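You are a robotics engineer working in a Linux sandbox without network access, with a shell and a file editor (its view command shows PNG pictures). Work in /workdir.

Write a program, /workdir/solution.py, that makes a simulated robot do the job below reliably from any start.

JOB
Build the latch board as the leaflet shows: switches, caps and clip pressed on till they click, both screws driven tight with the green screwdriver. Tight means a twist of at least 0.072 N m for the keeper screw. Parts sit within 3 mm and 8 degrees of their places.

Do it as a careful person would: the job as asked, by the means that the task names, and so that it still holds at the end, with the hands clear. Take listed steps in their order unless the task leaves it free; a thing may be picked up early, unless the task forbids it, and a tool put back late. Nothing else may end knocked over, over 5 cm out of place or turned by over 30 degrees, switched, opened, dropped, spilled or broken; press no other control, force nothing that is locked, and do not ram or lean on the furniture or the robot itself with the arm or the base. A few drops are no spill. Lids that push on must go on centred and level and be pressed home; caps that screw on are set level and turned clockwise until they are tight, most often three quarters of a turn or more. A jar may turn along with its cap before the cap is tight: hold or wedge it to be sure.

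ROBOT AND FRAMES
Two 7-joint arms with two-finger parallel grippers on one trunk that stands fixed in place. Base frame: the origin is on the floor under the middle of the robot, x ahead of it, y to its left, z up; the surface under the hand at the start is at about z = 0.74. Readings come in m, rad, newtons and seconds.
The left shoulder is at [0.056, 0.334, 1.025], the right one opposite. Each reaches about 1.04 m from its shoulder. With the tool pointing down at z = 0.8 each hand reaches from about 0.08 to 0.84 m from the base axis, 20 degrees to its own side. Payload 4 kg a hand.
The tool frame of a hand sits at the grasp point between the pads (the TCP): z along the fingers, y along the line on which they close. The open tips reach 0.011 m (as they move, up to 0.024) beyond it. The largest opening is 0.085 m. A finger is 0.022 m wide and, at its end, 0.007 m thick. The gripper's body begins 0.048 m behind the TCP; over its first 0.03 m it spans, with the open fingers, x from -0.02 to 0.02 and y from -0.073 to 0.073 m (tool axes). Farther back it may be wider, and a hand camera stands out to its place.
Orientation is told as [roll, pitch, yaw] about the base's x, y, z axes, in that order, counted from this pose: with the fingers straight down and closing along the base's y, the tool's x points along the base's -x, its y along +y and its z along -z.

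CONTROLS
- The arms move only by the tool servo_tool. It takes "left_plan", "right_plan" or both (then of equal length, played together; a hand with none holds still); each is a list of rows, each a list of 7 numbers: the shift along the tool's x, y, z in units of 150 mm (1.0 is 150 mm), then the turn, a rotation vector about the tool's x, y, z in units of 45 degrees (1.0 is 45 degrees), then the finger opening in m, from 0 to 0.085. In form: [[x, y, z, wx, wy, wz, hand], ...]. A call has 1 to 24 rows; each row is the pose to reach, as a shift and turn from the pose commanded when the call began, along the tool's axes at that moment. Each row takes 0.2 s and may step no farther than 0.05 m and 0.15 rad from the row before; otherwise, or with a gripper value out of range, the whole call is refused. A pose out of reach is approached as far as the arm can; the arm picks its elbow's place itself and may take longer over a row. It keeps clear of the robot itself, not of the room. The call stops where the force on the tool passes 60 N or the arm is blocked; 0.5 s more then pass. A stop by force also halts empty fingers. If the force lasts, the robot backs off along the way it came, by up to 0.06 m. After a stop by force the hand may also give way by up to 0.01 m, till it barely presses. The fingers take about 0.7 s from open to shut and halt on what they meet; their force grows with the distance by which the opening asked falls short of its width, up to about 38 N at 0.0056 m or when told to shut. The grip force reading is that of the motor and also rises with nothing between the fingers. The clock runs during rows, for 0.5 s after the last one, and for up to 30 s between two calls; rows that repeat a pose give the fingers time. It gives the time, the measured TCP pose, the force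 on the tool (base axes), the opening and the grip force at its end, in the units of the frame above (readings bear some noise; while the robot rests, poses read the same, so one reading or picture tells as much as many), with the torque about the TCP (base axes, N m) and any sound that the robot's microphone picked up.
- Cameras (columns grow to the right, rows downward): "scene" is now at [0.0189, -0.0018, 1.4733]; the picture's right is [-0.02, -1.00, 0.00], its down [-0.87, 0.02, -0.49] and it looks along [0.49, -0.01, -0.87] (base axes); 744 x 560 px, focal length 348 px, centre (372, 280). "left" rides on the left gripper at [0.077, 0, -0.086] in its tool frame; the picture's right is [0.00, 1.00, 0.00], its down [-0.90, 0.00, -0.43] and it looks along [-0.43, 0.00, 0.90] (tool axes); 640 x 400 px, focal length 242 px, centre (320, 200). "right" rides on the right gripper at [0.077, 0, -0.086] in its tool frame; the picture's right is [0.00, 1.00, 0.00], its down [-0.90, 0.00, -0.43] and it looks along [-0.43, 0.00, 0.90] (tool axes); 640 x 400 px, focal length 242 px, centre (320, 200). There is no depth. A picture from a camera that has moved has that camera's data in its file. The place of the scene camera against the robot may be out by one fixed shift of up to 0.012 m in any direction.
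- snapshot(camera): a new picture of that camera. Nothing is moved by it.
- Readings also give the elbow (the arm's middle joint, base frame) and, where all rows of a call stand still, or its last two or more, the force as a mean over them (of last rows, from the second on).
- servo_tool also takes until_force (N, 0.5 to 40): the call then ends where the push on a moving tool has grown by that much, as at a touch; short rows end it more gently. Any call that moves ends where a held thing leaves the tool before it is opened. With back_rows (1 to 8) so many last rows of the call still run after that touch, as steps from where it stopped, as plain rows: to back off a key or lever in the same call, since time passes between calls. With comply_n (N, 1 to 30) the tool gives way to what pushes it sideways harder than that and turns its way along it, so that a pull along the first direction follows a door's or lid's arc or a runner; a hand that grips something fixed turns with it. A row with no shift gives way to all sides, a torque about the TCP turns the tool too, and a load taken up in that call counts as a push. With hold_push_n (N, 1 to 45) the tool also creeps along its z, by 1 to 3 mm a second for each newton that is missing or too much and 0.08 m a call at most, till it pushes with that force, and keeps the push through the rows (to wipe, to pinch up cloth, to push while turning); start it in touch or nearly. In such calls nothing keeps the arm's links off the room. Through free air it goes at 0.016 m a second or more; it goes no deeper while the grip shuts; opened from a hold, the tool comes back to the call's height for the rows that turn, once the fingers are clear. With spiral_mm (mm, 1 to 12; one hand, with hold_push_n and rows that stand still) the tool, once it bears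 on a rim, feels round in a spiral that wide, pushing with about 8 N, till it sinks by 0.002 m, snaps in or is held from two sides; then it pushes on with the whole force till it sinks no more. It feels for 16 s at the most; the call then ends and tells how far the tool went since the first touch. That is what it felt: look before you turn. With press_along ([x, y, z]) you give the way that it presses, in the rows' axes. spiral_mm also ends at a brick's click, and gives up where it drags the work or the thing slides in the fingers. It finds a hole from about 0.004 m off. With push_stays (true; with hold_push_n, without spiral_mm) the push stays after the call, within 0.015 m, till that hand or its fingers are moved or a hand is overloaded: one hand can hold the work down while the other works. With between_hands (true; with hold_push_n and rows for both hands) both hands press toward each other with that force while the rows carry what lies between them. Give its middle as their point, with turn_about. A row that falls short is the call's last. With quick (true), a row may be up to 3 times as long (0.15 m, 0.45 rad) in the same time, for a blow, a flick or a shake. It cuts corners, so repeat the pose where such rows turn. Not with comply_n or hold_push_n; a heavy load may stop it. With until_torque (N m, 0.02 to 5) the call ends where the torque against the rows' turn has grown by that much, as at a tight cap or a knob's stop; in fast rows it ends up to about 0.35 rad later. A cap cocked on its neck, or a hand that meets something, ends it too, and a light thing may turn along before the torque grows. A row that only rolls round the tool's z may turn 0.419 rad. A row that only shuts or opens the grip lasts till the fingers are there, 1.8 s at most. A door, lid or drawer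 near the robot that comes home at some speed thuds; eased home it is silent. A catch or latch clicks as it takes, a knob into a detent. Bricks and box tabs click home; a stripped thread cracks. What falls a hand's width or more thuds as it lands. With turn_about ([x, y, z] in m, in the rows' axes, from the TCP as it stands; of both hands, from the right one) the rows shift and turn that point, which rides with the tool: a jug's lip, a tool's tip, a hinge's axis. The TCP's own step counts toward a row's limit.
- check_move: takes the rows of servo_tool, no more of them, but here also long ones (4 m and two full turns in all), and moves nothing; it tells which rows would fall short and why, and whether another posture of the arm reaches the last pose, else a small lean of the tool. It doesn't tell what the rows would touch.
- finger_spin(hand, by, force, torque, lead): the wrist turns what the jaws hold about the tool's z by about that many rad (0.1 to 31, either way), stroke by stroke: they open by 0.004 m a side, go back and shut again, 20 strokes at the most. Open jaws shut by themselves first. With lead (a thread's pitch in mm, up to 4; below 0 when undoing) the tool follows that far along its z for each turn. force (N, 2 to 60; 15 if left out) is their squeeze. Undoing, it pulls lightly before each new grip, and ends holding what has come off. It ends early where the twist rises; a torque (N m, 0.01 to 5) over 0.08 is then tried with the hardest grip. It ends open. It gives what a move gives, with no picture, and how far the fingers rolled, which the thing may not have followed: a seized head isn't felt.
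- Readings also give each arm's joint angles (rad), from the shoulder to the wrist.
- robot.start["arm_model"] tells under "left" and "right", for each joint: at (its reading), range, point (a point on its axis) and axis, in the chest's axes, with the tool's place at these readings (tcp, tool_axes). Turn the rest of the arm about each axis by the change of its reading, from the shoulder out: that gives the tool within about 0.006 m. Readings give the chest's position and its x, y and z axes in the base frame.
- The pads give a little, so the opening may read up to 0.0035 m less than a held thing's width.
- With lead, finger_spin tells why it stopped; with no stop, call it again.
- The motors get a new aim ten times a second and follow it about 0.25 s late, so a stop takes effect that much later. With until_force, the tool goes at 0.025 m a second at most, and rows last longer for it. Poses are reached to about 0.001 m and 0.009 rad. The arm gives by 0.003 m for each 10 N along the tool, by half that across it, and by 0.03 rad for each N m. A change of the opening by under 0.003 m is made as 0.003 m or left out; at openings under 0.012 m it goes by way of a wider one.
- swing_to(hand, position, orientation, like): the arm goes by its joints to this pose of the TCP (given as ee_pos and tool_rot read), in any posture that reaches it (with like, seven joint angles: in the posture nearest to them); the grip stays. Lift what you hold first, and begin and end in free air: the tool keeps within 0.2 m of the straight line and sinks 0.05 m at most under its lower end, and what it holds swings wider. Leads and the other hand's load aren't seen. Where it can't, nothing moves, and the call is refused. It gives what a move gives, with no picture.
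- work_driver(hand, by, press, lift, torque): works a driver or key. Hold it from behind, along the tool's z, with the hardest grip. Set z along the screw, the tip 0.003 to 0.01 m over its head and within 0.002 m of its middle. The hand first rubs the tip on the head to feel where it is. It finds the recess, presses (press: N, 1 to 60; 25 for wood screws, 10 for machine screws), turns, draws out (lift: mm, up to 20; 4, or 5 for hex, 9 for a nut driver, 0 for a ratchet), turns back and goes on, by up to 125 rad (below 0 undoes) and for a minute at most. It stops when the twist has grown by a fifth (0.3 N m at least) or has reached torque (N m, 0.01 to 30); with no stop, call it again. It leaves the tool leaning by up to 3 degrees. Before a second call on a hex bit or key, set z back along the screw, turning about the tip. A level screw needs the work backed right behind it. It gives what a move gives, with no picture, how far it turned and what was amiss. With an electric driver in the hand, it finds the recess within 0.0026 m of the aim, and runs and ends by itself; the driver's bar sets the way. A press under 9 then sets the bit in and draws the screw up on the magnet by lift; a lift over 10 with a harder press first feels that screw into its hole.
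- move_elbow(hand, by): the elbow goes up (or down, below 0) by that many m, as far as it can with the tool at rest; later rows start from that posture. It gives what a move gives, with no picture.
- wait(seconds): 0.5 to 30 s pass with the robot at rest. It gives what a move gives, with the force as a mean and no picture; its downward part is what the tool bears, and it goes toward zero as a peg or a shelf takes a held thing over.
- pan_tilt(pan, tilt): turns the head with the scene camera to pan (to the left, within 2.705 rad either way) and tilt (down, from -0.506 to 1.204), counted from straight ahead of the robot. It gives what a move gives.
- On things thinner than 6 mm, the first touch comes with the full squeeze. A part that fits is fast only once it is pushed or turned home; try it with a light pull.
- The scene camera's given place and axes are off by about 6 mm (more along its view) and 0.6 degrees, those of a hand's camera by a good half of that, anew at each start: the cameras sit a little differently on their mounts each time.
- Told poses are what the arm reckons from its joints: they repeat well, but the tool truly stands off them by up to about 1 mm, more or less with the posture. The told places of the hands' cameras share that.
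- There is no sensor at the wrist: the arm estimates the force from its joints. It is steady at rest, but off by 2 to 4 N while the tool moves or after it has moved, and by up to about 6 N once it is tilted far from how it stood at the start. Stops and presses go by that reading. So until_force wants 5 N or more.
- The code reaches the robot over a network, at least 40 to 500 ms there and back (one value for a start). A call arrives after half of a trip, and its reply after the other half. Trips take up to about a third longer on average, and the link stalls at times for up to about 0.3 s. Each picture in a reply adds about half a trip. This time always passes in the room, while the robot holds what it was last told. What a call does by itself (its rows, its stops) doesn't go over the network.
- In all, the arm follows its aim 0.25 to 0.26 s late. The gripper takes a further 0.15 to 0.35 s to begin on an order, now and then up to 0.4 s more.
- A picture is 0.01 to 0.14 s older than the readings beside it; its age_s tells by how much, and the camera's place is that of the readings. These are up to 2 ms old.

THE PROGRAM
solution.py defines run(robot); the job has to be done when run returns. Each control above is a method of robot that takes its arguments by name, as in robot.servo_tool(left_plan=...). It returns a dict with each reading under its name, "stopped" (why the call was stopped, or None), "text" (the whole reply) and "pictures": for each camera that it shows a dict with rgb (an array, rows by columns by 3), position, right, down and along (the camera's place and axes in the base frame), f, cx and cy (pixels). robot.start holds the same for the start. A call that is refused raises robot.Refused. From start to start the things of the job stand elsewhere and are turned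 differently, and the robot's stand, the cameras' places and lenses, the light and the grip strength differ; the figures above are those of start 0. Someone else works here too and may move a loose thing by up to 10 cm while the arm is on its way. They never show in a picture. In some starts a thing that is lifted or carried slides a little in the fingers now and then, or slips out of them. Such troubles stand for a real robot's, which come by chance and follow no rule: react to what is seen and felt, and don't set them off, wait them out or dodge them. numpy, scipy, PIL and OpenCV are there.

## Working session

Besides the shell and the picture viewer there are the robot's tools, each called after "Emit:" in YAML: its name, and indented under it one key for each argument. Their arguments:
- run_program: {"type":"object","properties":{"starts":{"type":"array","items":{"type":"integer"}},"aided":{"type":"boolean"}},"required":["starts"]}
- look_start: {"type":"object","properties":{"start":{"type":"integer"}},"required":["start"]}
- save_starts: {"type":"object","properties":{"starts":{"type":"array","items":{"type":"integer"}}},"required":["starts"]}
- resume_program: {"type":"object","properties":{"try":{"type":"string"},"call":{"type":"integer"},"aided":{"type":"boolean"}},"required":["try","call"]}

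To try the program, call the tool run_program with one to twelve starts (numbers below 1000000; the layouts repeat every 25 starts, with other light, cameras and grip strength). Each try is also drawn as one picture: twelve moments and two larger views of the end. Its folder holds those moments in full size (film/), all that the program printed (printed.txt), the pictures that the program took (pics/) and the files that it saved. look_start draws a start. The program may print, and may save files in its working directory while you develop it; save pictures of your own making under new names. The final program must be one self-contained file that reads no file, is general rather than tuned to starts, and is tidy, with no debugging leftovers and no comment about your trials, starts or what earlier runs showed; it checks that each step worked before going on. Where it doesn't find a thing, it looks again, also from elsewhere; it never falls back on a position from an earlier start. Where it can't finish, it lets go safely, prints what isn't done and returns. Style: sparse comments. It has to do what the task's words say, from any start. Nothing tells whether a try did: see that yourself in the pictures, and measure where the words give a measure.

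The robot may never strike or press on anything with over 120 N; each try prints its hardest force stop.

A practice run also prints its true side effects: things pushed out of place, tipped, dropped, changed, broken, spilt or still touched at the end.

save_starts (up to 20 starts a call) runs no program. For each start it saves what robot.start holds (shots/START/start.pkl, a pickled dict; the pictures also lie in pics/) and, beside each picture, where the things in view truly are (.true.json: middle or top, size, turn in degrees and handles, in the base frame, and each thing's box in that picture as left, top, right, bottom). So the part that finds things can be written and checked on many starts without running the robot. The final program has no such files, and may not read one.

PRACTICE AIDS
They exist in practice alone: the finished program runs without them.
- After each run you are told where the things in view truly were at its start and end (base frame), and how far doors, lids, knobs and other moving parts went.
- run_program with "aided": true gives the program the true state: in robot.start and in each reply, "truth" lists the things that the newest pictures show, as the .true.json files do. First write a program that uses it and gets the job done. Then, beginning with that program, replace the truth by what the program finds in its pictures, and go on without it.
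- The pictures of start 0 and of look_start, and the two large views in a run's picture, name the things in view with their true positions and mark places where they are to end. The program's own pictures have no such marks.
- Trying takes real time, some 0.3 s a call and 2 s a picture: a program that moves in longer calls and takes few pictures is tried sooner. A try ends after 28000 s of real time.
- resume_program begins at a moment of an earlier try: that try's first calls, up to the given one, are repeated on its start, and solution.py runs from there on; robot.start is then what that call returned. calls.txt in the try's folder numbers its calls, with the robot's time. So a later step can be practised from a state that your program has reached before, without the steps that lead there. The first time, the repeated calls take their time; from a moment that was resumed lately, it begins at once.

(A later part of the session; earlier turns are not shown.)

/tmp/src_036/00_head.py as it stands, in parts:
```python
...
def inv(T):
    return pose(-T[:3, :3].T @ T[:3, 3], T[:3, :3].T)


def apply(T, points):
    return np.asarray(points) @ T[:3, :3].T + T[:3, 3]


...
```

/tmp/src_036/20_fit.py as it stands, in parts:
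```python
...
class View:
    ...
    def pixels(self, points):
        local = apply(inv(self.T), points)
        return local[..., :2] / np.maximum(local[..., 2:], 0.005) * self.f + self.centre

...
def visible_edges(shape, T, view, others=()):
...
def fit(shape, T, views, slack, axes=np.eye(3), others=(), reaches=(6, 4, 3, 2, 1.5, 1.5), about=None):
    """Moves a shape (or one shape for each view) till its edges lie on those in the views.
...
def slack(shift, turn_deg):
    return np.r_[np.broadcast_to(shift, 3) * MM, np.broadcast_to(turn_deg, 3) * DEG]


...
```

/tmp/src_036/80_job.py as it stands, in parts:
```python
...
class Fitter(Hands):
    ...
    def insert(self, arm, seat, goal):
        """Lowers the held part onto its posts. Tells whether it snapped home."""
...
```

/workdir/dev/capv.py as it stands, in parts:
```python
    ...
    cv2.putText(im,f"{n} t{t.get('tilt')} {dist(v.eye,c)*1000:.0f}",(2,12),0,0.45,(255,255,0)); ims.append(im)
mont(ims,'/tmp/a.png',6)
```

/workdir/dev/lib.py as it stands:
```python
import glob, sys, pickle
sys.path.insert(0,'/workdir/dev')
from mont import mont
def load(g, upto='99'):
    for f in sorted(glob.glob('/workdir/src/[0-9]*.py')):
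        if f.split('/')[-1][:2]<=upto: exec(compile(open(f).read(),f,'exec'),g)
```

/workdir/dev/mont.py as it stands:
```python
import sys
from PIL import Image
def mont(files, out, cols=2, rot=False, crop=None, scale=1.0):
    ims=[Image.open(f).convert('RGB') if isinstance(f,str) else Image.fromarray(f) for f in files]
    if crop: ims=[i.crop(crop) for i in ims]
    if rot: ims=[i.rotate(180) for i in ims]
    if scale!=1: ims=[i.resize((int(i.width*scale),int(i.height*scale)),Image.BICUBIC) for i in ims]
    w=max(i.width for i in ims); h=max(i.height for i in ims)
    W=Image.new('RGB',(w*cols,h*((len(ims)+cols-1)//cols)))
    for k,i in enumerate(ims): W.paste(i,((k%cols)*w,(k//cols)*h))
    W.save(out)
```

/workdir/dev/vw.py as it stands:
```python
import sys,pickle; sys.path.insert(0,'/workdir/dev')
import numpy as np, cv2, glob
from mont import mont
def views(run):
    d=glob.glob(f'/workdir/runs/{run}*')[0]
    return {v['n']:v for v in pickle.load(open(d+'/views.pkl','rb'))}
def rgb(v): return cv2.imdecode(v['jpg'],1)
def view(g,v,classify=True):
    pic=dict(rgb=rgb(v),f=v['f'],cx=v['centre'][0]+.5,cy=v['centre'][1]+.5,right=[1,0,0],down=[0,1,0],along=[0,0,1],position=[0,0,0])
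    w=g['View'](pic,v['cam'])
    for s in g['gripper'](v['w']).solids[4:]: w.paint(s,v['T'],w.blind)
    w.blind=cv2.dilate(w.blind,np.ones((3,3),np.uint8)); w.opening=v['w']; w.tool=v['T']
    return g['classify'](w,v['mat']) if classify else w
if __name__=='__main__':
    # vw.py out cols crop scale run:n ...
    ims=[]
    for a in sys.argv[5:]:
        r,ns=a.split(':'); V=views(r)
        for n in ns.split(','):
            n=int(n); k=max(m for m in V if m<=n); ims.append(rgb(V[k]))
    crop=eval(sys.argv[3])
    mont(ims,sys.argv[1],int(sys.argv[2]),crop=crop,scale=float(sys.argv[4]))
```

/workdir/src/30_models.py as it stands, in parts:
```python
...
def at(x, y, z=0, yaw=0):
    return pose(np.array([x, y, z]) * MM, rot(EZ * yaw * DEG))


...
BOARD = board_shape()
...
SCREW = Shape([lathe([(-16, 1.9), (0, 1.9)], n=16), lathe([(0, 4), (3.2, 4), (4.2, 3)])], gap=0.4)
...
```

```bash
cd /workdir; ls runs | tail -12; for s in 16 15; do echo == $s; awk '/ drive /{p=1} p' runs/036_start$s/log.txt | grep -E "report|line_up|true_up|drive |withdraw|!!|torque" | cut -c1-190 | head -90; done
```

```text
034_start53
034_start59
034_start60
034_start61
035_start78
035_start81
036_start12
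036_start13
036_start14
036_start15
036_start16
036_start17
== 16
 326    736  drive  <screw -94,30>
 351    792    = true_up found 0.398 tip [  0.4  -2.4 158.7] d[-0.3  0.5  2.5] r[-0.1 -0.1 -0. ]
 360    817   = line_up tip [  0.5  -2.4 156. ] head [674.1  63.9 778.3]
 364    831   . r 24 {'hold_push_n': 10, 'until_torque': 0.3} [657.8  50.2 932.2] F [-2.5 -1.5  8.4] Mz-0.08 w28.8 
 365    835   . r 11 {'hold_push_n': 10, 'until_torque': 0.3} [654.9  53.  931.8] F [-4.7 -3.2 10.4] Mz-0.13 w28.8 
 365    835   report  1 [-0.6 -1.2 -1.1] False
 369    844   = line_up tip [  0.5  -1.9 156.1] head [673.9  64.8 778. ]
 373    858   . r 24 {'hold_push_n': 10, 'until_torque': 0.3} [657.1  51.6 931.6] F [-2.8 -1.3  9. ] Mz-0.03 w28.8 
 374    861   . r 11 {'hold_push_n': 10, 'until_torque': 0.3} [655.1  53.8 931.2] F [-3.8 -2.9  9.2] Mz-0.01 w28.8 
 374    861   report  2 [-0.3 -0.8 -1.4] False
 378    871   = line_up tip [  0.4  -2.6 156.4] head [673.9  65.5 778. ]
 382    883   . r 24 {'hold_push_n': 10, 'until_torque': 0.3} [656.9  53.  930.9] F [-2.4 -0.9  9.7] Mz-0.05 w28.8 
 383    886   . r 11 {'hold_push_n': 10, 'until_torque': 0.3} [654.6  54.9 930.8] F [-3.7 -1.1  9.5] Mz-0.18 w28.8 
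 383    886   report  3 [ 0.2 -1.1 -2.1] False
 387    896   = line_up tip [  0.4  -1.9 156.3] head [674.1  65.1 777.9]
 391    908   . r 24 {'hold_push_n': 10, 'until_torque': 0.3} [657.1  52.3 931.5] F [-1.9 -1.6  9.4] Mz-0.09 w28.8 
 392    912   . r 11 {'hold_push_n': 10, 'until_torque': 0.3} [655.6  53.9 930.4] F [-1.3 -1.6  9.9] Mz-0.13 w28.8 
 392    912   report  4 [ 0.  -0.9 -2.4] False
 396    921   = line_up tip [  0.5  -0.8 155.9] head [674.3  65.3 778.3]
 400    934   . r 24 {'hold_push_n': 10, 'until_torque': 0.3} [657.1  53.9 929.8] F [-1.1 -1.6  8.6] Mz-0.17 w28.8 
 401    937   . r 11 {'hold_push_n': 10, 'until_torque': 0.3} [656.3  54.6 929.7] F [-4.1 -1.8  8.6] Mz-0.05 w28.8 
 401    937   report  5 [-1.2 -1.1 -3.2] False
 405    947   = line_up tip [  0.4  -0.8 156. ] head [674.1  65.2 778.1]
 409    959   . r 24 {'hold_push_n': 10, 'until_torque': 0.3} [656.7  53.3 929.4] F [-3.  -2.2  7.3] Mz-0.02 w28.8 
 410    963   . r 11 {'hold_push_n': 10, 'until_torque': 0.3} [656.1  54.4 929.2] F [-3.8 -1.   8.2] Mz-0.09 w28.8 
 410    963   report  6 [-0.5 -0.9 -3.6] False
 414    973   = line_up tip [  0.4  -1.6 156.3] head [673.9  65.4 778. ]
 418    985   . r 24 {'hold_push_n': 10, 'until_torque': 0.3} [658.1  54.5 931.8] F [-1.1 -0.5  7. ] Mz-0.09 w28.8 
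 419    988   . r 11 {'hold_push_n': 10, 'until_torque': 0.3} [658.3  55.1 931.8] F [-0.1 -1.5  7.8] Mz-0.05 w28.8 
 419    988   report  7 [ 4.1  0.6 -1. ] False
 423    998   = line_up tip [  0.4  -1.4 156.4] head [674.   65.1 778.2]
 427   1011   . r 24 {'hold_push_n': 10, 'until_torque': 0.3} [656.9  53.6 928.7] F [0.  0.4 8.8] Mz0.01 w28.8 
 428   1014   . r 11 {'hold_push_n': 10, 'until_torque': 0.3} [655.4  54.1 928.5] F [-2.5 -1.   7.7] Mz-0.06 w28.8 
 428   1014   report  8 [ 0.2 -0.9 -4.6] False
 432   1024   = line_up tip [  0.3  -1.4 156.4] head [674.1  65.2 778.2]
 436   1037   . r 24 {'hold_push_n': 10, 'until_torque': 0.3} [657.7  54.1 930.9] F [ 0.1 -1.9 10.4] Mz-0.12 w28.8 
 437   1040   . r 11 {'hold_push_n': 10, 'until_torque': 0.3} [657.6  54.5 931. ] F [-0.3 -1.1  9.6] Mz-0.13 w28.8 
 437   1040   report  9 [ 3.9  0.7 -1.8] False
 441   1050   = line_up tip [  0.4  -0.8 155.8] head [673.6  65.2 778.4]
 445   1062   . r 24 {'hold_push_n': 10, 'until_torque': 0.3} [656.2  54.1 927.9] F [-0.8  0.   8.8] Mz0.00 w28.8 
 446   1066   . r 11 {'hold_push_n': 10, 'until_torque': 0.3} [656.3  54.  927.7] F [-3.1 -2.3  8.9] Mz-0.12 w28.8 
 446   1066   report  10 [ 0.1 -0.7 -5.2] False
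 450   1076   = line_up tip [  0.4  -1.  156.1] head [673.7  65.4 778.1]
 454   1088   . r 24 {'hold_push_n': 10, 'until_torque': 0.3} [657.   53.2 927.3] F [-3.5 -1.6  9.7] Mz0.05 w28.8 
 455   1092   . r 11 {'hold_push_n': 10, 'until_torque': 0.3} [655.9  54.3 927.5] F [0.  1.2 0.9] Mz-0.05 w28.8 stopped in row 9 (right hand): the torque grew by the amount asked
 456   1093   . r 11 {'hold_push_n': 10, 'until_torque': 0.22} [656.8  54.  927.7] F [0.6 0.  3.1] Mz-0.10 w28.8 stopped in row 3 (right hand): the torque grew by the amount asked
 456   1093   report  11 [ 0.7 -1.1 -5.2] True
 456   1093   withdraw  R <screw -94,30>
 459   1101  drive  <screw 94,30>
 468   1123    = true_up found 0.387 tip [ -0.3  -1.2 158.2] d[-0.7 -0.2  2.1] r[-0.3 -0.1  0. ]
 476   1147   = line_up tip [ -0.4  -0.5 156.6] head [ 673.2 -123.1  778.2]
 480   1160   . r 24 {'hold_push_n': 10, 'until_torque': 0.3} [ 674.2 -123.7  932.9] F [-1.9 -2.8  8.6] Mz0.00 w28.8 
 481   1163   . r 11 {'hold_push_n': 10, 'until_torque': 0.3} [ 673.2 -123.4  932.7] F [-1.9 -0.1  9.3] Mz-0.08 w28.8 
 481   1163   report  1 [ 0.3 -0.6 -2.1] False
 485   1173   = line_up tip [ -0.4  -0.6 156.4] head [ 673.4 -123.4  777.9]
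 489   1185   . r 24 {'hold_push_n': 10, 'until_torque': 0.3} [ 673.7 -124.1  932. ] F [-1.1 -0.2  7.6] Mz-0.04 w28.8 
 490   1189   . r 11 {'hold_push_n': 10, 'until_torque': 0.3} [ 672.6 -123.9  932. ] F [-1.9 -0.3 10.1] Mz-0.08 w28.8 
 490   1189   report  2 [ 0.2 -0.  -2.3] False
 494   1198   = line_up tip [ -0.4  -0.3 156.4] head [ 673.8 -123.3  778. ]
 498   1210   . r 24 {'hold_push_n': 10, 'until_torque': 0.3} [ 674.5 -123.8  931.7] F [-1.1 -1.5 10.1] Mz-0.07 w28.8 
 499   1214   . r 11 {'hold_push_n': 10, 'until_torque': 0.3} [ 673.3 -123.   931.5] F [-1.7 -1.1  8.7] Mz-0.17 w28.8 
 499   1214   report  3 [ 0.1  0.2 -2.9] False
 503   1224   = line_up tip [ -0.4  -0.5 156.6] head [ 673.6 -123.7  777.7]
 507   1236   . r 24 {'hold_push_n': 10, 'until_torque': 0.3} [ 674.4 -124.2  931.2] F [-2.2 -0.9  8.4] Mz-0.04 w28.8 
 508   1239   . r 11 {'hold_push_n': 10, 'until_torque': 0.3} [ 673.5 -124.1  931.1] F [-3.  -2.7  8.2] Mz-0.15 w28.8 
 508   1239   report  4 [ 0.6  0.7 -3.2] False
 512   1249   = line_up tip [ -0.4  -0.3 156.4] head [ 673.5 -123.2  778.1]
 516   1261   . r 24 {'hold_push_n': 10, 'until_torque': 0.3} [ 673.5 -122.9  930.4] F [-1.  -1.1  8.3] Mz-0.10 w28.8 
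 517   1265   . r 11 {'hold_push_n': 10, 'until_torque': 0.3} [ 673.  -123.3  930.4] F [ 0.  -1.  10.3] Mz-0.11 w28.8 
 517   1265   report  5 [-0.   0.3 -4.1] False
 521   1274   = line_up tip [ -0.4  -0.3 156.4] head [ 673.2 -123.1  778. ]
 525   1287   . r 24 {'hold_push_n': 10, 'until_torque': 0.3} [ 673.4 -123.8  930. ] F [-1.1  0.1  7.9] Mz-0.13 w28.8 
 526   1290   . r 11 {'hold_push_n': 10, 'until_torque': 0.3} [ 673.1 -123.6  929.8] F [-2.7 -0.4  8.5] Mz-0.19 w28.8 
 526   1290   report  6 [-0.  -0.1 -4.6] False
 530   1300   = line_up tip [ -0.4  -0.2 156.4] head [ 673.  -123.6  777.4]
 534   1312   . r 24 {'hold_push_n': 10, 'until_torque': 0.3} [ 674.2 -123.7  929.4] F [-1.7  0.7  9.1] Mz-0.21 w28.8 
 535   1318   . r 11 {'hold_push_n': 10, 'until_torque': 0.3} [ 673.3 -124.1  929.1] F [-0.4 -0.3  8.3] Mz-0.06 w28.8 
 535   1318   report  7 [ 0.6  0.2 -4.7] False
 539   1327   = line_up tip [ -0.4  -0.4 156.6] head [ 673.1 -123.   777.2]
 543   1342   . r 24 {'hold_push_n': 10, 'until_torque': 0.3} [ 673.7 -123.7  928.6] F [-1.1 -1.8  9.2] Mz-0.15 w28.8 
 544   1346   . r 11 {'hold_push_n': 10, 'until_torque': 0.3} [ 673.1 -123.7  928.4] F [-2.8 -2.4  9.1] Mz-0.11 w28.8 
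 544   1346   report  8 [ 0.8 -0.  -5.4] False
 548   1355   = line_up tip [ -0.5  -0.3 156.7] head [ 673.4 -123.   777.8]
 552   1365   . r 24 {'hold_push_n': 10, 'until_torque': 0.3} [ 673.7 -122.4  928.5] F [-0.8  1.2  2.3] Mz-0.09 w28.8 stopped in row 7 (right hand): the torque grew by the amount asked
 553   1367   . r 11 {'hold_push_n': 10, 'until_torque': 0.22} [ 673.6 -122.4  928.5] F [-1.7 -0.5  2.3] Mz-0.06 w28.8 stopped in row 4 (right hand): the torque grew by the amount asked
 553   1367   report  9 [-0.  -0.2 -5.9] True
 553   1367   withdraw  R <screw 94,30>
== 15
 321    560  drive  <screw -94,30>
 361    636    = true_up found 0.566 tip [ -1.3  -1.  155.9] d[-0.2 -0.   0.1] r[ 0.2 -0.2  0.1]
 369    656   = line_up tip [ -1.3  -3.1 154.4] head [672.9  15.  779. ]
 373    667   . r 24 {'hold_push_n': 10, 'until_torque': 0.3} [667.6   7.3 916.6] F [ 0.3 -2.1  9.1] Mz0.17 w28.8 
 374    670   . r 11 {'hold_push_n': 10, 'until_torque': 0.3} [665.9   6.2 905.3] F [ 2.8 -2.2  5.4] Mz0.15 w28.8 
 374    670   report  1 [ 10.5  -3.7 -27.1] False
 378    678   = line_up tip [ -1.3  -2.1 154.2] head [672.5  16.1 779.5]
 382    688   . r 24 {'hold_push_n': 10, 'until_torque': 0.3} [662.2   9.2 936. ] F [-2.4 -1.   8.1] Mz0.00 w28.8 
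 383    692   . r 11 {'hold_push_n': 10, 'until_torque': 0.3} [660.7  10.2 934.6] F [-3.4 -1.2 11. ] Mz0.06 w28.8 
 383    692   report  2 [0.9 1.2 1.5] False
 387    700   = line_up tip [ -1.3  -2.7 154.2] head [672.9  15.8 779.9]
 391    711   . r 24 {'hold_push_n': 10, 'until_torque': 0.3} [664.5   9.9 937.9] F [-0.9  1.8  8.9] Mz0.08 w28.8 
 392    714   . r 11 {'hold_push_n': 10, 'until_torque': 0.3} [662.4   9.6 937.9] F [ 0.  -0.9 11.3] Mz0.05 w28.8 
 392    714   report  3 [4.2 2.  4.7] False
 396    722   = line_up tip [ -1.3  -2.5 154.2] head [673.2  16.  780.2]
 400    732   . r 24 {'hold_push_n': 10, 'until_torque': 0.3} [663.7   9.3 934.4] F [-1.2 -0.8  8.4] Mz0.08 w28.8 
 401    736   . r 11 {'hold_push_n': 10, 'until_torque': 0.3} [661.4   9.5 934.1] F [-0.1 -1.2  8.2] Mz0.11 w28.8 
 401    736   report  4 [3.  1.6 0.7] False
 405    744   = line_up tip [ -1.3  -2.6 154.2] head [673.2  16.4 780.4]
 409    754   . r 24 {'hold_push_n': 10, 'until_torque': 0.3} [663.5   9.2 933.9] F [-2.4  1.4  8.2] Mz0.03 w28.8 
 410    757   . r 11 {'hold_push_n': 10, 'until_torque': 0.3} [661.2  10.3 933.5] F [-1.7  1.7  8.2] Mz0.04 w28.8 
 410    757   report  5 [ 2.2  2.2 -0.3] False
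 414    765   = line_up tip [ -1.3  -2.5 154.2] head [673.3  16.7 780.7]
 418    775   . r 24 {'hold_push_n': 10, 'until_torque': 0.3} [665.2  10.4 936.9] F [-0.9  1.7  7.3] Mz0.18 w28.8 
 419    778   . r 11 {'hold_push_n': 10, 'until_torque': 0.3} [662.6   7.8 936.4] F [ 0.5 -3.7  9. ] Mz0.17 w28.8 
 419    778   report  6 [ 3.7 -2.5  2.3] False
 423    786   = line_up tip [ -1.3  -2.5 154.2] head [672.6  18.  780.7]
 427    796   . r 24 {'hold_push_n': 10, 'until_torque': 0.3} [662.8  11.4 933. ] F [-2.6  0.7  9.2] Mz-0.10 w28.8 
 428    798   . r 11 {'hold_push_n': 10, 'until_torque': 0.3} [662.1  10.8 932.9] F [-1.8  0.8  0.4] Mz0.09 w28.8 stopped in row 4 (right hand): the torque grew by the amount asked
 429    800   . r 11 {'hold_push_n': 10, 'until_torque': 0.22} [660.7  11.8 932.8] F [-2.  -2.1  8.3] Mz0.00 w28.8 
 429    800   report  7 [ 1.4  2.5 -1.3] False
 433    808   = line_up tip [ -1.3  -2.6 154.2] head [673.6  18.6 780.8]
 437    818   . r 24 {'hold_push_n': 10, 'until_torque': 0.3} [665.4  12.5 936. ] F [-2.5  2.3 10. ] Mz0.00 w28.8 
 438    822   . r 11 {'hold_push_n': 10, 'until_torque': 0.3} [662.6  11.  935.7] F [-1.2 -1.8  7.4] Mz0.02 w28.8 
 438    822   report  8 [ 3.5 -0.5  1.6] False
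 442    830   = line_up tip [ -1.3  -2.5 154.2] head [674.   19.1 780.7]
 446    840   . r 24 {'hold_push_n': 10, 'until_torque': 0.3} [665.6  12.  936. ] F [-1.8 -1.1 10.3] Mz0.13 w28.8 
 447    842   . r 11 {'hold_push_n': 10, 'until_torque': 0.3} [664.   12.3 935.6] F [ 0.1 -0.7  9.3] Mz0.04 w28.8 
 447    842   report  9 [5.8 0.2 1.7] False
 451    851   = line_up tip [ -1.3  -2.5 154.2] head [674.   19.  780.7]
 455    861   . r 24 {'hold_push_n': 10, 'until_torque': 0.3} [665.1  12.3 932.3] F [-2.2 -0.4 10.2] Mz0.15 w28.8 
 456    864   . r 11 {'hold_push_n': 10, 'until_torque': 0.3} [662.7  12.6 931.9] F [0.1 0.8 8.7] Mz0.06 w28.8 
 456    864   report  10 [ 3.9  2.3 -2. ] False
 460    872   = line_up tip [ -1.3  -2.5 154.2] head [673.2  18.8 780.8]
 464    882   . r 24 {'hold_push_n': 10, 'until_torque': 0.3} [663.5  12.3 931.6] F [-4.4  1.6  9.3] Mz0.07 w28.8 
 465    885   . r 11 {'hold_push_n': 10, 'until_torque': 0.3} [661.2  12.7 931.2] F [-1.3 -1.5  9.5] Mz0.01 w28.8 
 465    885   report  11 [ 2.1  2.8 -2.9] False
 469    894   = line_up tip [ -1.3  -2.8 153.9] head [674.4  17.1 780.9]
 473    903   . r 24 {'hold_push_n': 10, 'until_torque': 0.3} [666.6  11.3 934.7] F [-2.1  0.6  9.1] Mz0.11 w28.8 
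 474    906   . r 11 {'hold_push_n': 10, 'until_torque': 0.3} [664.2  10.6 934.2] F [-0.6  0.3 10.3] Mz0.08 w28.8 
 474    906   report  12 [4.5 1.6 0.2] False
 478    915   = line_up tip [ -1.2  -2.7 153.9] head [674.   17.3 780.9]
 482    925   . r 24 {'hold_push_n': 10, 'until_torque': 0.3} [665.   11.3 931.1] F [-1.6  0.8  9.1] Mz0.23 w28.8 
 483    928   . r 11 {'hold_push_n': 10, 'until_torque': 0.3} [662.5  12.  930.8] F [-1.4  0.4  9.7] Mz-0.01 w28.8 
 483    928   report  13 [ 3.3  3.7 -3.1] False
 486    937  !! drive Trouble the screw does not follow the screwdriver
 486    937  drive  <screw -94,30>
 496    958    = true_up found 0.518 tip [  0.1  -0.7 155.4] d[1.3 2.  1.5] r[-0.9  0.4  0. ]
 504    978   = line_up tip [  0.1  -1.5 153.8] head [673.1  18.4 781.1]
 508    988   . r 24 {'hold_push_n': 10, 'until_torque': 0.3} [663.1  10.6 933.7] F [-1.9 -0.1  8.8] Mz-0.13 w28.8 
 509    991   . r 11 {'hold_push_n': 10, 'until_torque': 0.3} [662.3  11.1 933.8] F [-0.8 -0.5  0.5] Mz0.23 w28.8 stopped in row 7 (right hand): the torque grew by the amount asked
 510    994   . r 11 {'hold_push_n': 10, 'until_torque': 0.22} [662.2  11.6 933.6] F [-3.  -1.8 10.7] Mz0.02 w28.8 
 510    994   report  1 [ 3.9 -2.  -0.5] False
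 514   1002   = line_up tip [  0.1  -0.9 153.8] head [673.8  18.4 781.1]
 518   1013   . r 24 {'hold_push_n': 10, 'until_torque': 0.3} [663.5  10.  933.6] F [-1.6 -1.7  9.7] Mz-0.12 w28.8 
 519   1018   . r 11 {'hold_push_n': 10, 'until_torque': 0.3} [662.6  11.4 933. ] F [-2.3 -1.3  8.9] Mz0.15 w28.8 
 519   1018   report  2 [ 2.3 -0.5 -1.2] False
 523   1026   = line_up tip [  0.1  -0.1 153.8] head [674.9  20.6 781.2]
 527   1036   . r 24 {'hold_push_n': 10, 'until_torque': 0.3} [664.6  13.6 933.6] F [-0.7 -1.6  6.8] Mz0.15 w28.8 
 528   1039   . r 11 {'hold_push_n': 10, 'until_torque': 0.3} [665.9  14.  920.5] F [ 1.1 -2.6  4.6] Mz0.03 w28.8 
 528   1039   report  3 [  5.3  -0.1 -13.6] False
 532   1047   = line_up tip [  0.1  -1.3 153.7] head [672.8  20.7 781. ]
 536   1056   . r 24 {'hold_push_n': 10, 'until_torque': 0.3} [661.9  13.6 930.5] F [-0.8 -0.3  3. ] Mz0.15 w28.8 stopped in row 15 (right hand): the torque grew by the amount asked
 537   1057   . r 11 {'hold_push_n': 10, 'until_torque': 0.22} [662.9  12.3 930.7] F [1.2 0.9 0.3] Mz0.03 w28.8 stopped in row 4 (right hand): the torque grew by the amount asked
 537   1057   report  4 [-0.4 -1.9 -3.6] True
 537   1057   withdraw  R <screw -94,30>
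 540   1064  drive  <screw 94,30>
 549   1082    = true_up found 0.52 tip [  0.3  -0.3 155.5] d[0.2 1.  1.8] r[-0.4  0.2  0. ]
 557   1102   = line_up tip [  0.3  -0.7 154. ] head [ 685.5 -168.8  780.3]
 561   1112   . r 24 {'hold_push_n': 10, 'until_torque': 0.3} [ 685.6 -168.3  935.5] F [-3.  -0.8  8.7] Mz-0.04 w28.8 
 562   1116   . r 11 {'hold_push_n': 10, 'until_torque': 0.3} [ 685.2 -168.1  935.3] F [-2.7 -0.6  8.9] Mz-0.05 w28.8 
 562   1116   report  1 [0.1 0.7 1. ] False
 566   1125   = line_up tip [  0.3  -0.  154.1] head [ 686.8 -168.8  780.2]
 570   1135   . r 24 {'hold_push_n': 10, 'until_torque': 0.3} [ 687.  -169.1  934.8] F [-2.9 -1.   8.7] Mz0.10 w28.8 
 571   1138   . r 11 {'hold_push_n': 10, 'until_torque': 0.3} [ 687.1 -168.1  934.7] F [-2.2 -1.1  7.7] Mz0.11 w28.8 
 571   1138   report  2 [-0.5  0.9  0.4] False
 575   1146   = line_up tip [  0.3   0.2 153.9] head [ 688.3 -168.4  780.1]
 579   1156   . r 24 {'hold_push_n': 10, 'until_torque': 0.3} [ 687.8 -169.   934.2] F [-2.6 -0.7  8.5] Mz0.13 w28.8 
 580   1159   . r 11 {'hold_push_n': 10, 'until_torque': 0.3} [ 688.5 -168.3  934. ] F [-3.8 -0.1  9.4] Mz0.08 w28.8 
 580   1159   report  3 [-0.4  0.3  0. ] False
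```

```bash
cd /workdir; awk '/ drive /{p=1} p' runs/036_start16/log.txt | cut -c1-230 | sed -n 1,75p; cat runs/036_start16/printed.txt | tail -30
```

```text
 326    736  drive  <screw -94,30>
 326    736   fetch_driver  R
 326    736    take  screwdriver ([500.   0. 860.][-35.2  35.2  84.9]) L
 326    736     = find (<screwdriver r0 [ 472.8 -213.5] yaw84 s0.90>)
 326    736     = plan <T L w25/37 lean9 roll0 st0.1 ->-1 g[ 0.   0.  13.2]>
 329    746     = approach <screwdriver r0 [ 473.9 -212.9] yaw83 s0.84>
 329    746     pick  <screwdriver r0 [ 473.9 -212.9] yaw83 s0.84> <T L w25/37 lean9 roll0 st0.1 ->-1 g[ 0.   0.  13.2]>
 331    752      . l 6 {'until_force': 6} [ 472.7 -223.3  764.1] F [ 2.  -0.9  4.2] Mz-0.03 w37.1 
 333    755    = take <T L w25/37 lean9 roll0 st0.1 ->-1 g[ 0.   0.  13.2]>
 334    755    = measure_hold pic334 ok True d[0.6 0.1 0.5] r[-0.   0.1 -0.1]
 334    755    hand_over  L
 338    765     = measure_driver found 0.415 tip [110.9  -0.4   6.8] d[-3.  -0.3  4.1] r[ 0.  -1.3 -0.1]
 339    772     . r 18 {'until_force': 10} [499.3 -36.1 895.3] F [-0.3 -0.4  2.1] Mz-0.23 w54.7 
 339    772     seize  R 8
 341    775     = seize [0. 0. 0.][0. 0. 0.]
 345    779     = measure_driver found 0.491 tip [  0.7  -2.9 156.1] d[-0.2 -3.3  1. ] r[ 1.1 -0.2 -0. ]
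 351    792    = true_up found 0.398 tip [  0.4  -2.4 158.7] d[-0.3  0.5  2.5] r[-0.1 -0.1 -0. ]
 359    817   = measure_board (pic356 pic359) found 0.624 d[ 0.2 -0.3  0.4] r[-0.   0.   0.1]
 359    817   = measure_board (pic356 pic359) found 0.629 d[-0.   0.   0.1] r[-0.  0. -0.]
 359    817   = measure_board (pic359) found 0.683 d[-0.  0. -0.] r[-0.  0.  0.]
 359    817   = measure_board (pic359) found 0.683 d[-0.  0. -0.] r[-0.  0.  0.]
 360    817    = measure_board (pic360) found 0.691 d[ 0.1 -0.1  0. ] r[-0.  0. -0.]
 360    817   = line_up tip [  0.5  -2.4 156. ] head [674.1  63.9 778.3]
 363    825   . r 8 {'until_force': 5} [657.2  55.5 935.1] F [-0.1  0.   2.4] Mz-0.11 w28.8 stopped in row 4 (right hand): FORCE
 364    831   . r 24 {'hold_push_n': 10, 'until_torque': 0.3} [657.8  50.2 932.2] F [-2.5 -1.5  8.4] Mz-0.08 w28.8 
 365    835   . r 11 {'hold_push_n': 10, 'until_torque': 0.3} [654.9  53.  931.8] F [-4.7 -3.2 10.4] Mz-0.13 w28.8 
 365    835   report  1 [-0.6 -1.2 -1.1] False
 369    844    = measure_board (pic369) found 0.694 d[-0.2  0.9 -0.3] r[ 0.  -0.   0.1]
 369    844   = line_up tip [  0.5  -1.9 156.1] head [673.9  64.8 778. ]
 372    850   . r 8 {'until_force': 5} [656.2  54.6 933.5] F [-0.2  0.5  1.3] Mz-0.08 w28.8 stopped in row 5 (right hand): FORCE
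 373    858   . r 24 {'hold_push_n': 10, 'until_torque': 0.3} [657.1  51.6 931.6] F [-2.8 -1.3  9. ] Mz-0.03 w28.8 
 374    861   . r 11 {'hold_push_n': 10, 'until_torque': 0.3} [655.1  53.8 931.2] F [-3.8 -2.9  9.2] Mz-0.01 w28.8 
 374    861   report  2 [-0.3 -0.8 -1.4] False
 378    871    = measure_board (pic378) found 0.701 d[-0.   0.7  0. ] r[-0.  0.  0.]
 378    871   = line_up tip [  0.4  -2.6 156.4] head [673.9  65.5 778. ]
 381    877   . r 8 {'until_force': 5} [656.3  56.3 932.3] F [0.1 1.8 1.8] Mz-0.06 w28.8 stopped in row 5 (right hand): FORCE
 382    883   . r 24 {'hold_push_n': 10, 'until_torque': 0.3} [656.9  53.  930.9] F [-2.4 -0.9  9.7] Mz-0.05 w28.8 
 383    886   . r 11 {'hold_push_n': 10, 'until_torque': 0.3} [654.6  54.9 930.8] F [-3.7 -1.1  9.5] Mz-0.18 w28.8 
 383    886   report  3 [ 0.2 -1.1 -2.1] False
 387    896    = measure_board (pic387) found 0.687 d[ 0.2 -0.4 -0.1] r[ 0.   0.  -0.1]
 387    896   = line_up tip [  0.4  -1.9 156.3] head [674.1  65.1 777.9]
 390    902   . r 8 {'until_force': 5} [657.5  55.8 933.8] F [-1.7 -0.5  1.8] Mz-0.04 w28.8 stopped in row 5 (right hand): FORCE
 391    908   . r 24 {'hold_push_n': 10, 'until_torque': 0.3} [657.1  52.3 931.5] F [-1.9 -1.6  9.4] Mz-0.09 w28.8 
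 392    912   . r 11 {'hold_push_n': 10, 'until_torque': 0.3} [655.6  53.9 930.4] F [-1.3 -1.6  9.9] Mz-0.13 w28.8 
 392    912   report  4 [ 0.  -0.9 -2.4] False
 396    921    = measure_board (pic396) found 0.697 d[0.2 0.3 0.3] r[-0.  0.  0.]
 396    921   = line_up tip [  0.5  -0.8 155.9] head [674.3  65.3 778.3]
 399    927   . r 8 {'until_force': 5} [658.   55.2 933.5] F [-0.2 -0.8  1.3] Mz-0.05 w28.8 stopped in row 5 (right hand): FORCE
 400    934   . r 24 {'hold_push_n': 10, 'until_torque': 0.3} [657.1  53.9 929.8] F [-1.1 -1.6  8.6] Mz-0.17 w28.8 
 401    937   . r 11 {'hold_push_n': 10, 'until_torque': 0.3} [656.3  54.6 929.7] F [-4.1 -1.8  8.6] Mz-0.05 w28.8 
 401    937   report  5 [-1.2 -1.1 -3.2] False
 405    947    = measure_board (pic405) found 0.686 d[-0.2 -0.1 -0.1] r[0. 0. 0.]
 405    947   = line_up tip [  0.4  -0.8 156. ] head [674.1  65.2 778.1]
 408    953   . r 8 {'until_force': 5} [656.6  54.5 929.8] F [-1.9  0.1  2.6] Mz0.00 w28.8 stopped in row 7 (right hand): FORCE
 409    959   . r 24 {'hold_push_n': 10, 'until_torque': 0.3} [656.7  53.3 929.4] F [-3.  -2.2  7.3] Mz-0.02 w28.8 
 410    963   . r 11 {'hold_push_n': 10, 'until_torque': 0.3} [656.1  54.4 929.2] F [-3.8 -1.   8.2] Mz-0.09 w28.8 
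 410    963   report  6 [-0.5 -0.9 -3.6] False
 414    973    = measure_board (pic414) found 0.69 d[-0.2  0.1 -0.1] r[ 0.  0. -0.]
 414    973   = line_up tip [  0.4  -1.6 156.3] head [673.9  65.4 778. ]
 417    979   . r 8 {'until_force': 5} [657.4  56.2 932.1] F [-0.3  0.6  2.8] Mz-0.14 w28.8 stopped in row 6 (right hand): FORCE
 418    985   . r 24 {'hold_push_n': 10, 'until_torque': 0.3} [658.1  54.5 931.8] F [-1.1 -0.5  7. ] Mz-0.09 w28.8 
 419    988   . r 11 {'hold_push_n': 10, 'until_torque': 0.3} [658.3  55.1 931.8] F [-0.1 -1.5  7.8] Mz-0.05 w28.8 
 419    988   report  7 [ 4.1  0.6 -1. ] False
 423    998    = measure_board (pic423) found 0.689 d[ 0.1 -0.2  0.2] r[-0.  0.  0.]
 423    998   = line_up tip [  0.4  -1.4 156.4] head [674.   65.1 778.2]
 426   1005   . r 8 {'until_force': 5} [656.3  55.2 930.1] F [-1.1 -0.9  2.3] Mz-0.01 w28.8 stopped in row 6 (right hand): FORCE
 427   1011   . r 24 {'hold_push_n': 10, 'until_torque': 0.3} [656.9  53.6 928.7] F [0.  0.4 8.8] Mz0.01 w28.8 
 428   1014   . r 11 {'hold_push_n': 10, 'until_torque': 0.3} [655.4  54.1 928.5] F [-2.5 -1.   7.7] Mz-0.06 w28.8 
 428   1014   report  8 [ 0.2 -0.9 -4.6] False
 432   1024    = measure_board (pic432) found 0.7 d[ 0.1  0.  -0. ] r[0. 0. 0.]
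 432   1024   = line_up tip [  0.3  -1.4 156.4] head [674.1  65.2 778.2]
 435   1030   . r 8 {'until_force': 5} [656.9  55.2 931.4] F [-0.4 -0.8  2.7] Mz-0.01 w28.8 stopped in row 6 (right hand): FORCE
 436   1037   . r 24 {'hold_push_n': 10, 'until_torque': 0.3} [657.7  54.1 930.9] F [ 0.1 -1.9 10.4] Mz-0.12 w28.8 
 437   1040   . r 11 {'hold_push_n': 10, 'until_torque': 0.3} [657.6  54.5 931. ] F [-0.3 -1.1  9.6] Mz-0.13 w28.8 
 437   1040   report  9 [ 3.9  0.7 -1.8] False
```

```bash
cd /workdir; export OMP_NUM_THREADS=1; python /tmp/c15.py | cut -c1-170; python - <<'E'
import pickle
D=pickle.load(open('/tmp/drv.pkl','rb'))
print(D[0].keys()); print([k for k in D[0]['aim'][0].keys()])
E
```

```text
028_start7 85 l [  0.1   3.5 162.4] [  0.14   3.64 163.23] own y 2.0 c 0.3 [106.87 106.64 105.5 ] 0.20 w5.8 -1.4 -2.2
028_start7 187 l [ -0.7   0.3 153.6] [  0.21   0.91 155.93] own y -0.4 c -0.0 [106.18 106.37 106.36] 0.21 w5.6 -3.8 -6.1
029_start50 425 l [  0.9   1.8 156.9] [  1.02   1.86 157.14] own y 1.5 c 0.5 [107.26 107.04 104.59] 0.22 w5.8 -0.7 -0.9
029_start50 529 l [  0.2   0.6 156.7] [  0.07   0.45 157.7 ] own y 1.2 c 0.5 [106.49 106.25 106.13] 0.25 w5.7 -0.7 -1.7
029_start52 398 l [ -1.5   4.2 159.2] [ -1.19   4.38 160.14] own y 4.1 c 0.2 [106.66 106.41 105.84] 0.22 w5.8 0.3 -0.6
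029_start52 502 l [ -2.1   1.2 159.3] [ -2.23   1.26 160.3 ] own y 0.8 c 0.3 [106.27 106.28 106.37] 0.25 w5.7 -0.8 -1.8
029_start53 505 l [-12.4   1.2 155.9] [-12.27   1.43 157.45] own y 1.2 c 0.5 [107.09 107.01 105.07] 0.20 w5.6 0.6 -0.9
029_start53 556 l [  4.9   2.7 155. ] [  2.17   1.04 157.32] own y 0.2 c 0.9 [106.51 105.73 106.96] 0.23 w5.5 1.2 -1.1
029_start53 696 l [  6.5   1.7 156.8] [  7.29   1.25 157.8 ] own y 0.9 c 0.9 [106.57 106.3  106.1 ] 0.24 w5.8 0.3 -0.7
029_start55 415 l [  0.2  -1.  157. ] [ -0.5    0.21 157.33] own y 0.2 c -0.5 [106.62 106.45 105.85] 0.26 w5.5 -0.3 -0.6
029_start55 517 l [  0.5  -0.6 157. ] [ -0.46   0.27 157.82] own y -0.1 c -0.3 [106.32 106.19 106.49] 0.29 w5.5 -1.6 -2.3
029_start56 364 r [ -0.6  -0.4 156.9] [ -0.4   -0.27 157.43] own y 0.1 c -0.2 [106.82 107.02 105.14] 0.25 w5.7 -2.0 -2.5
029_start56 470 r [  0.7   0.3 156.2] [  0.62   0.28 155.8 ] own y 0.4 c 0.1 [107.16 106.04 105.56] 0.28 w5.5 -1.9 -1.5
029_start58 372 r [ -0.2  -3.1 158. ] [ -1.85  -4.14 159.07] own y -3.9 c 1.0 [106.88 106.85 105.19] 0.26 w6.0 -1.3 -2.2
029_start58 479 r [  0.5  -3.3 155.8] [ -0.53  -1.77 157.56] own y -1.3 c 0.9 [107.66 107.53 104.1 ] 0.25 w6.0 -0.2 -2.0
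029_start60 467 r [ -0.8   0.4 154.8] [ -0.62   0.43 155.97] own y 0.4 c -0.4 [107.39 105.86 105.59] 0.25 w6.1 -0.5 -1.7
029_start60 569 r [ -3.1  -1.4 155.5] [ -1.5   -0.18 155.3 ] own y 1.0 c -0.9 [107.15 107.02 104.7 ] 0.21 w5.9 -0.2 0.0
034_start50 410 l [ -9.7   1.  156.1] [ -9.43   0.96 156.12] own y 1.2 c 0.3 [107.5  106.95 104.46] 0.23 w5.7 -1.8 -1.9
034_start50 461 l [  2.4   0.9 155.4] [  2.19   0.8  155.27] own y 0.7 c 0.2 [106.3  105.14 107.44] 0.26 w5.0 -0.7 -0.6
034_start50 538 l [  2.    0.6 155.3] [  1.81   0.66 156.12] own y 0.9 c 0.2 [106.48 106.27 106.15] 0.26 w5.8 -1.6 -2.4
034_start53 452 l [ -0.9   4.  157. ] [ -0.05   2.47 157.36] own y 2.5 c 1.4 [107.29 106.91 104.75] 0.23 w5.9 -0.0 -0.4
034_start53 586 l [ -0.5   2.8 157.9] [ -0.19   2.57 158.64] own y 1.1 c 0.7 [106.29 105.92 106.79] 0.26 w5.4 -0.7 -1.5
034_start59 396 r [ -0.9  -0.4 155.4] [ -1.74  -0.96 158.6 ] own y -1.1 c 0.3 [106.92 106.63 105.61] 0.29 w5.9 -1.0 -4.1
034_start59 493 r [  0.2  -0.8 155.4] [ -0.01  -0.71 155.44] own y -0.1 c 0.0 [106.67 106.08 106.21] 0.27 w5.7 -0.2 -0.2
034_start60 480 r [ -0.9  -0.3 152.7] [ -0.16   0.07 155.87] own y 0.2 c -0.6 [106.95 106.13 105.83] 0.23 w5.9 -0.7 -3.8
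034_start60 591 r [ -0.8  -1.  155.5] [ -0.21  -0.46 154.54] own y 0.1 c -0.7 [105.71 105.04 107.76] 0.28 w4.8 -0.6 0.4
034_start61 404 r [  0.7  -0.9 154.9] [  0.68  -0.59 154.95] own y -0.6 c -0.4 [107.2  107.21 104.5 ] 0.26 w5.9 -1.6 -1.6
034_start61 510 r [  0.   -1.3 155. ] [  1.16  -0.69 154.3 ] own y -0.0 c -0.6 [107.55 106.37 104.89] 0.25 w5.9 -1.1 -0.4
036_start13 850 r [ -1.8   1.9 156.3] [ -0.64   3.1  156.7 ] own y 2.2 c -1.2 [106.92 106.99 105.11] 0.26 w5.9 
036_start13 984 r [ -3.7  -4.3 156. ] [ -0.86  -0.16 156.  ] own y 0.1 c -1.5 [107.04 107.   104.98] 0.24 w5.6 
036_start14 412 r [ -1.8   2.9 155.4] [ -1.85   2.74 154.83] own y 2.3 c -0.0 [106.7  106.24 105.67] 0.27 w5.3 
036_start14 520 r [ -2.7   0.8 155.4] [ -2.71   0.53 155.61] own y 1.3 c -0.2 [106.92 107.18 104.88] 0.23 w5.7 
036_start15 369 r [ -1.3  -1.  155.9] [ -1.33  -1.05 156.25] own y -1.0 c -0.1 [106.8  106.71 105.5 ] 0.25 w5.6 
036_start15 504 r [  0.1  -0.7 155.4] [ -0.02  -0.8  154.49] own y -0.7 c -0.3 [106.42 104.78 107.32] 0.30 w4.8 
036_start15 557 r [  0.3  -0.3 155.5] [  0.36  -0.64 155.44] own y -0.3 c -0.3 [107.11 106.28 105.45] 0.23 w5.8 
036_start16 360 r [  0.4  -2.4 158.7] [ -0.75  -3.7  159.36] own y -2.9 c 0.8 [107.01 107.11 104.88] 0.25 w6.1 
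036_start16 476 r [ -0.3  -1.2 158.2] [ -0.58  -0.38 158.05] own y -0.2 c 0.5 [107.34 107.29 104.12] 0.23 w5.9 
036_start17 431 l [ -0.9   1.  160. ] [ -1.27   0.89 159.7 ] own y 0.2 c -0.0 [106.02 105.97 106.81] 0.24 w4.8 
036_start17 533 l [ -0.7   0.  156.6] [ -1.17   0.02 157.69] own y 0.3 c -0.1 [106.41 106.31 106.25] 0.24 w5.7 
dict_keys(['n', 'arm', 'T', 'cam', 'w', 'f', 'centre', 'mat', 'load', 'board', 'truth', 'jpg', 'run', 'k', 'seat', 'trueup', 'ntu', 'tip', 'after', 'aim', 'tu'])
['n', 'arm', 'T', 'cam', 'w', 'f', 'centre', 'mat', 'load', 'board', 'truth', 'jpg']
```

```bash
cd /workdir; export OMP_NUM_THREADS=1; cat > /tmp/h1.py <<'E'
import sys; sys.path.insert(0,'dev')
from lib import *; load(globals())
from vw import *
np.set_printoptions(precision=1,suppress=True,linewidth=200)
D=[v for v in pickle.load(open('/tmp/drv.pkl','rb')) if v['k']==1]
lo,hi=int(sys.argv[1]),int(sys.argv[2])
ims=[]
for v in D[lo:hi]:
    B=v['board']; 
    P=B@at(v['seat'],30,24) if np.isscalar(v['seat']) else B@v['seat']
    for a in v['aim']:
        w=view(globals(),a,False)
        # board as measured in that view
        Bv,_=fit(BOARD,B,[w],slack([1.5,1.5,0.3],[0.02,0.02,0.5]),about=P[:3,3])
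        Pv=Bv@inv(B)@P
        S=6;c=w.pixels(Pv[:3,3]); x0,y0=int(c[0])-22,int(c[1])-22
        im=cv2.resize(rgb(a)[y0:y0+44,x0:x0+44],None,fx=S,fy=S,interpolation=cv2.INTER_CUBIC)
        for u in w.pixels(apply(Pv,SCREW.points[visible_edges(SCREW,Pv,w)][::3])): cv2.circle(im,tuple(np.rint((u-[x0,y0]+.5)*S-.5).astype(int)),1,(0,255,0),-1)
        cv2.putText(im,f"{v['run'][:3]}_{v['run'][9:]} {a['n']}",(2,12),0,0.45,(255,0,0),1)
        ims.append(im)
mont(ims,'/tmp/a.png',6)
E
python - <<'E'
import pickle
D=pickle.load(open('/tmp/drv.pkl','rb')); print(D[0]['seat'], [t for t in D[0]['truth'] if 'screw' in t['name']])
E
python /tmp/h1.py 27 39
```

```text
-94 [{'name': 'keeper screw', 'centre': [0.722, -0.075, 0.768], 'size': [0.009, 0.009, 0.02], 'yaw': -75.0, 'tilt': 0, 'foot_top_z': [0.758, 0.778]}, {'name': 'keeper screw', 'centre': [0.723, 0.113, 0.768], 'size': [0.009, 0.009, 0.02], 'yaw': -58.0, 'tilt': 0, 'foot_top_z': [0.758, 0.778]}, {'name': 'green screwdriver', 'centre': [0.717, 0.116, 0.892], 'size': [0.204, 0.034, 0.031], 'yaw': 10.0, 'tilt': 83, 'foot_top_z': [0.788, 0.996], 'handles': [[0.71, 0.115, 0.948]]}]
```

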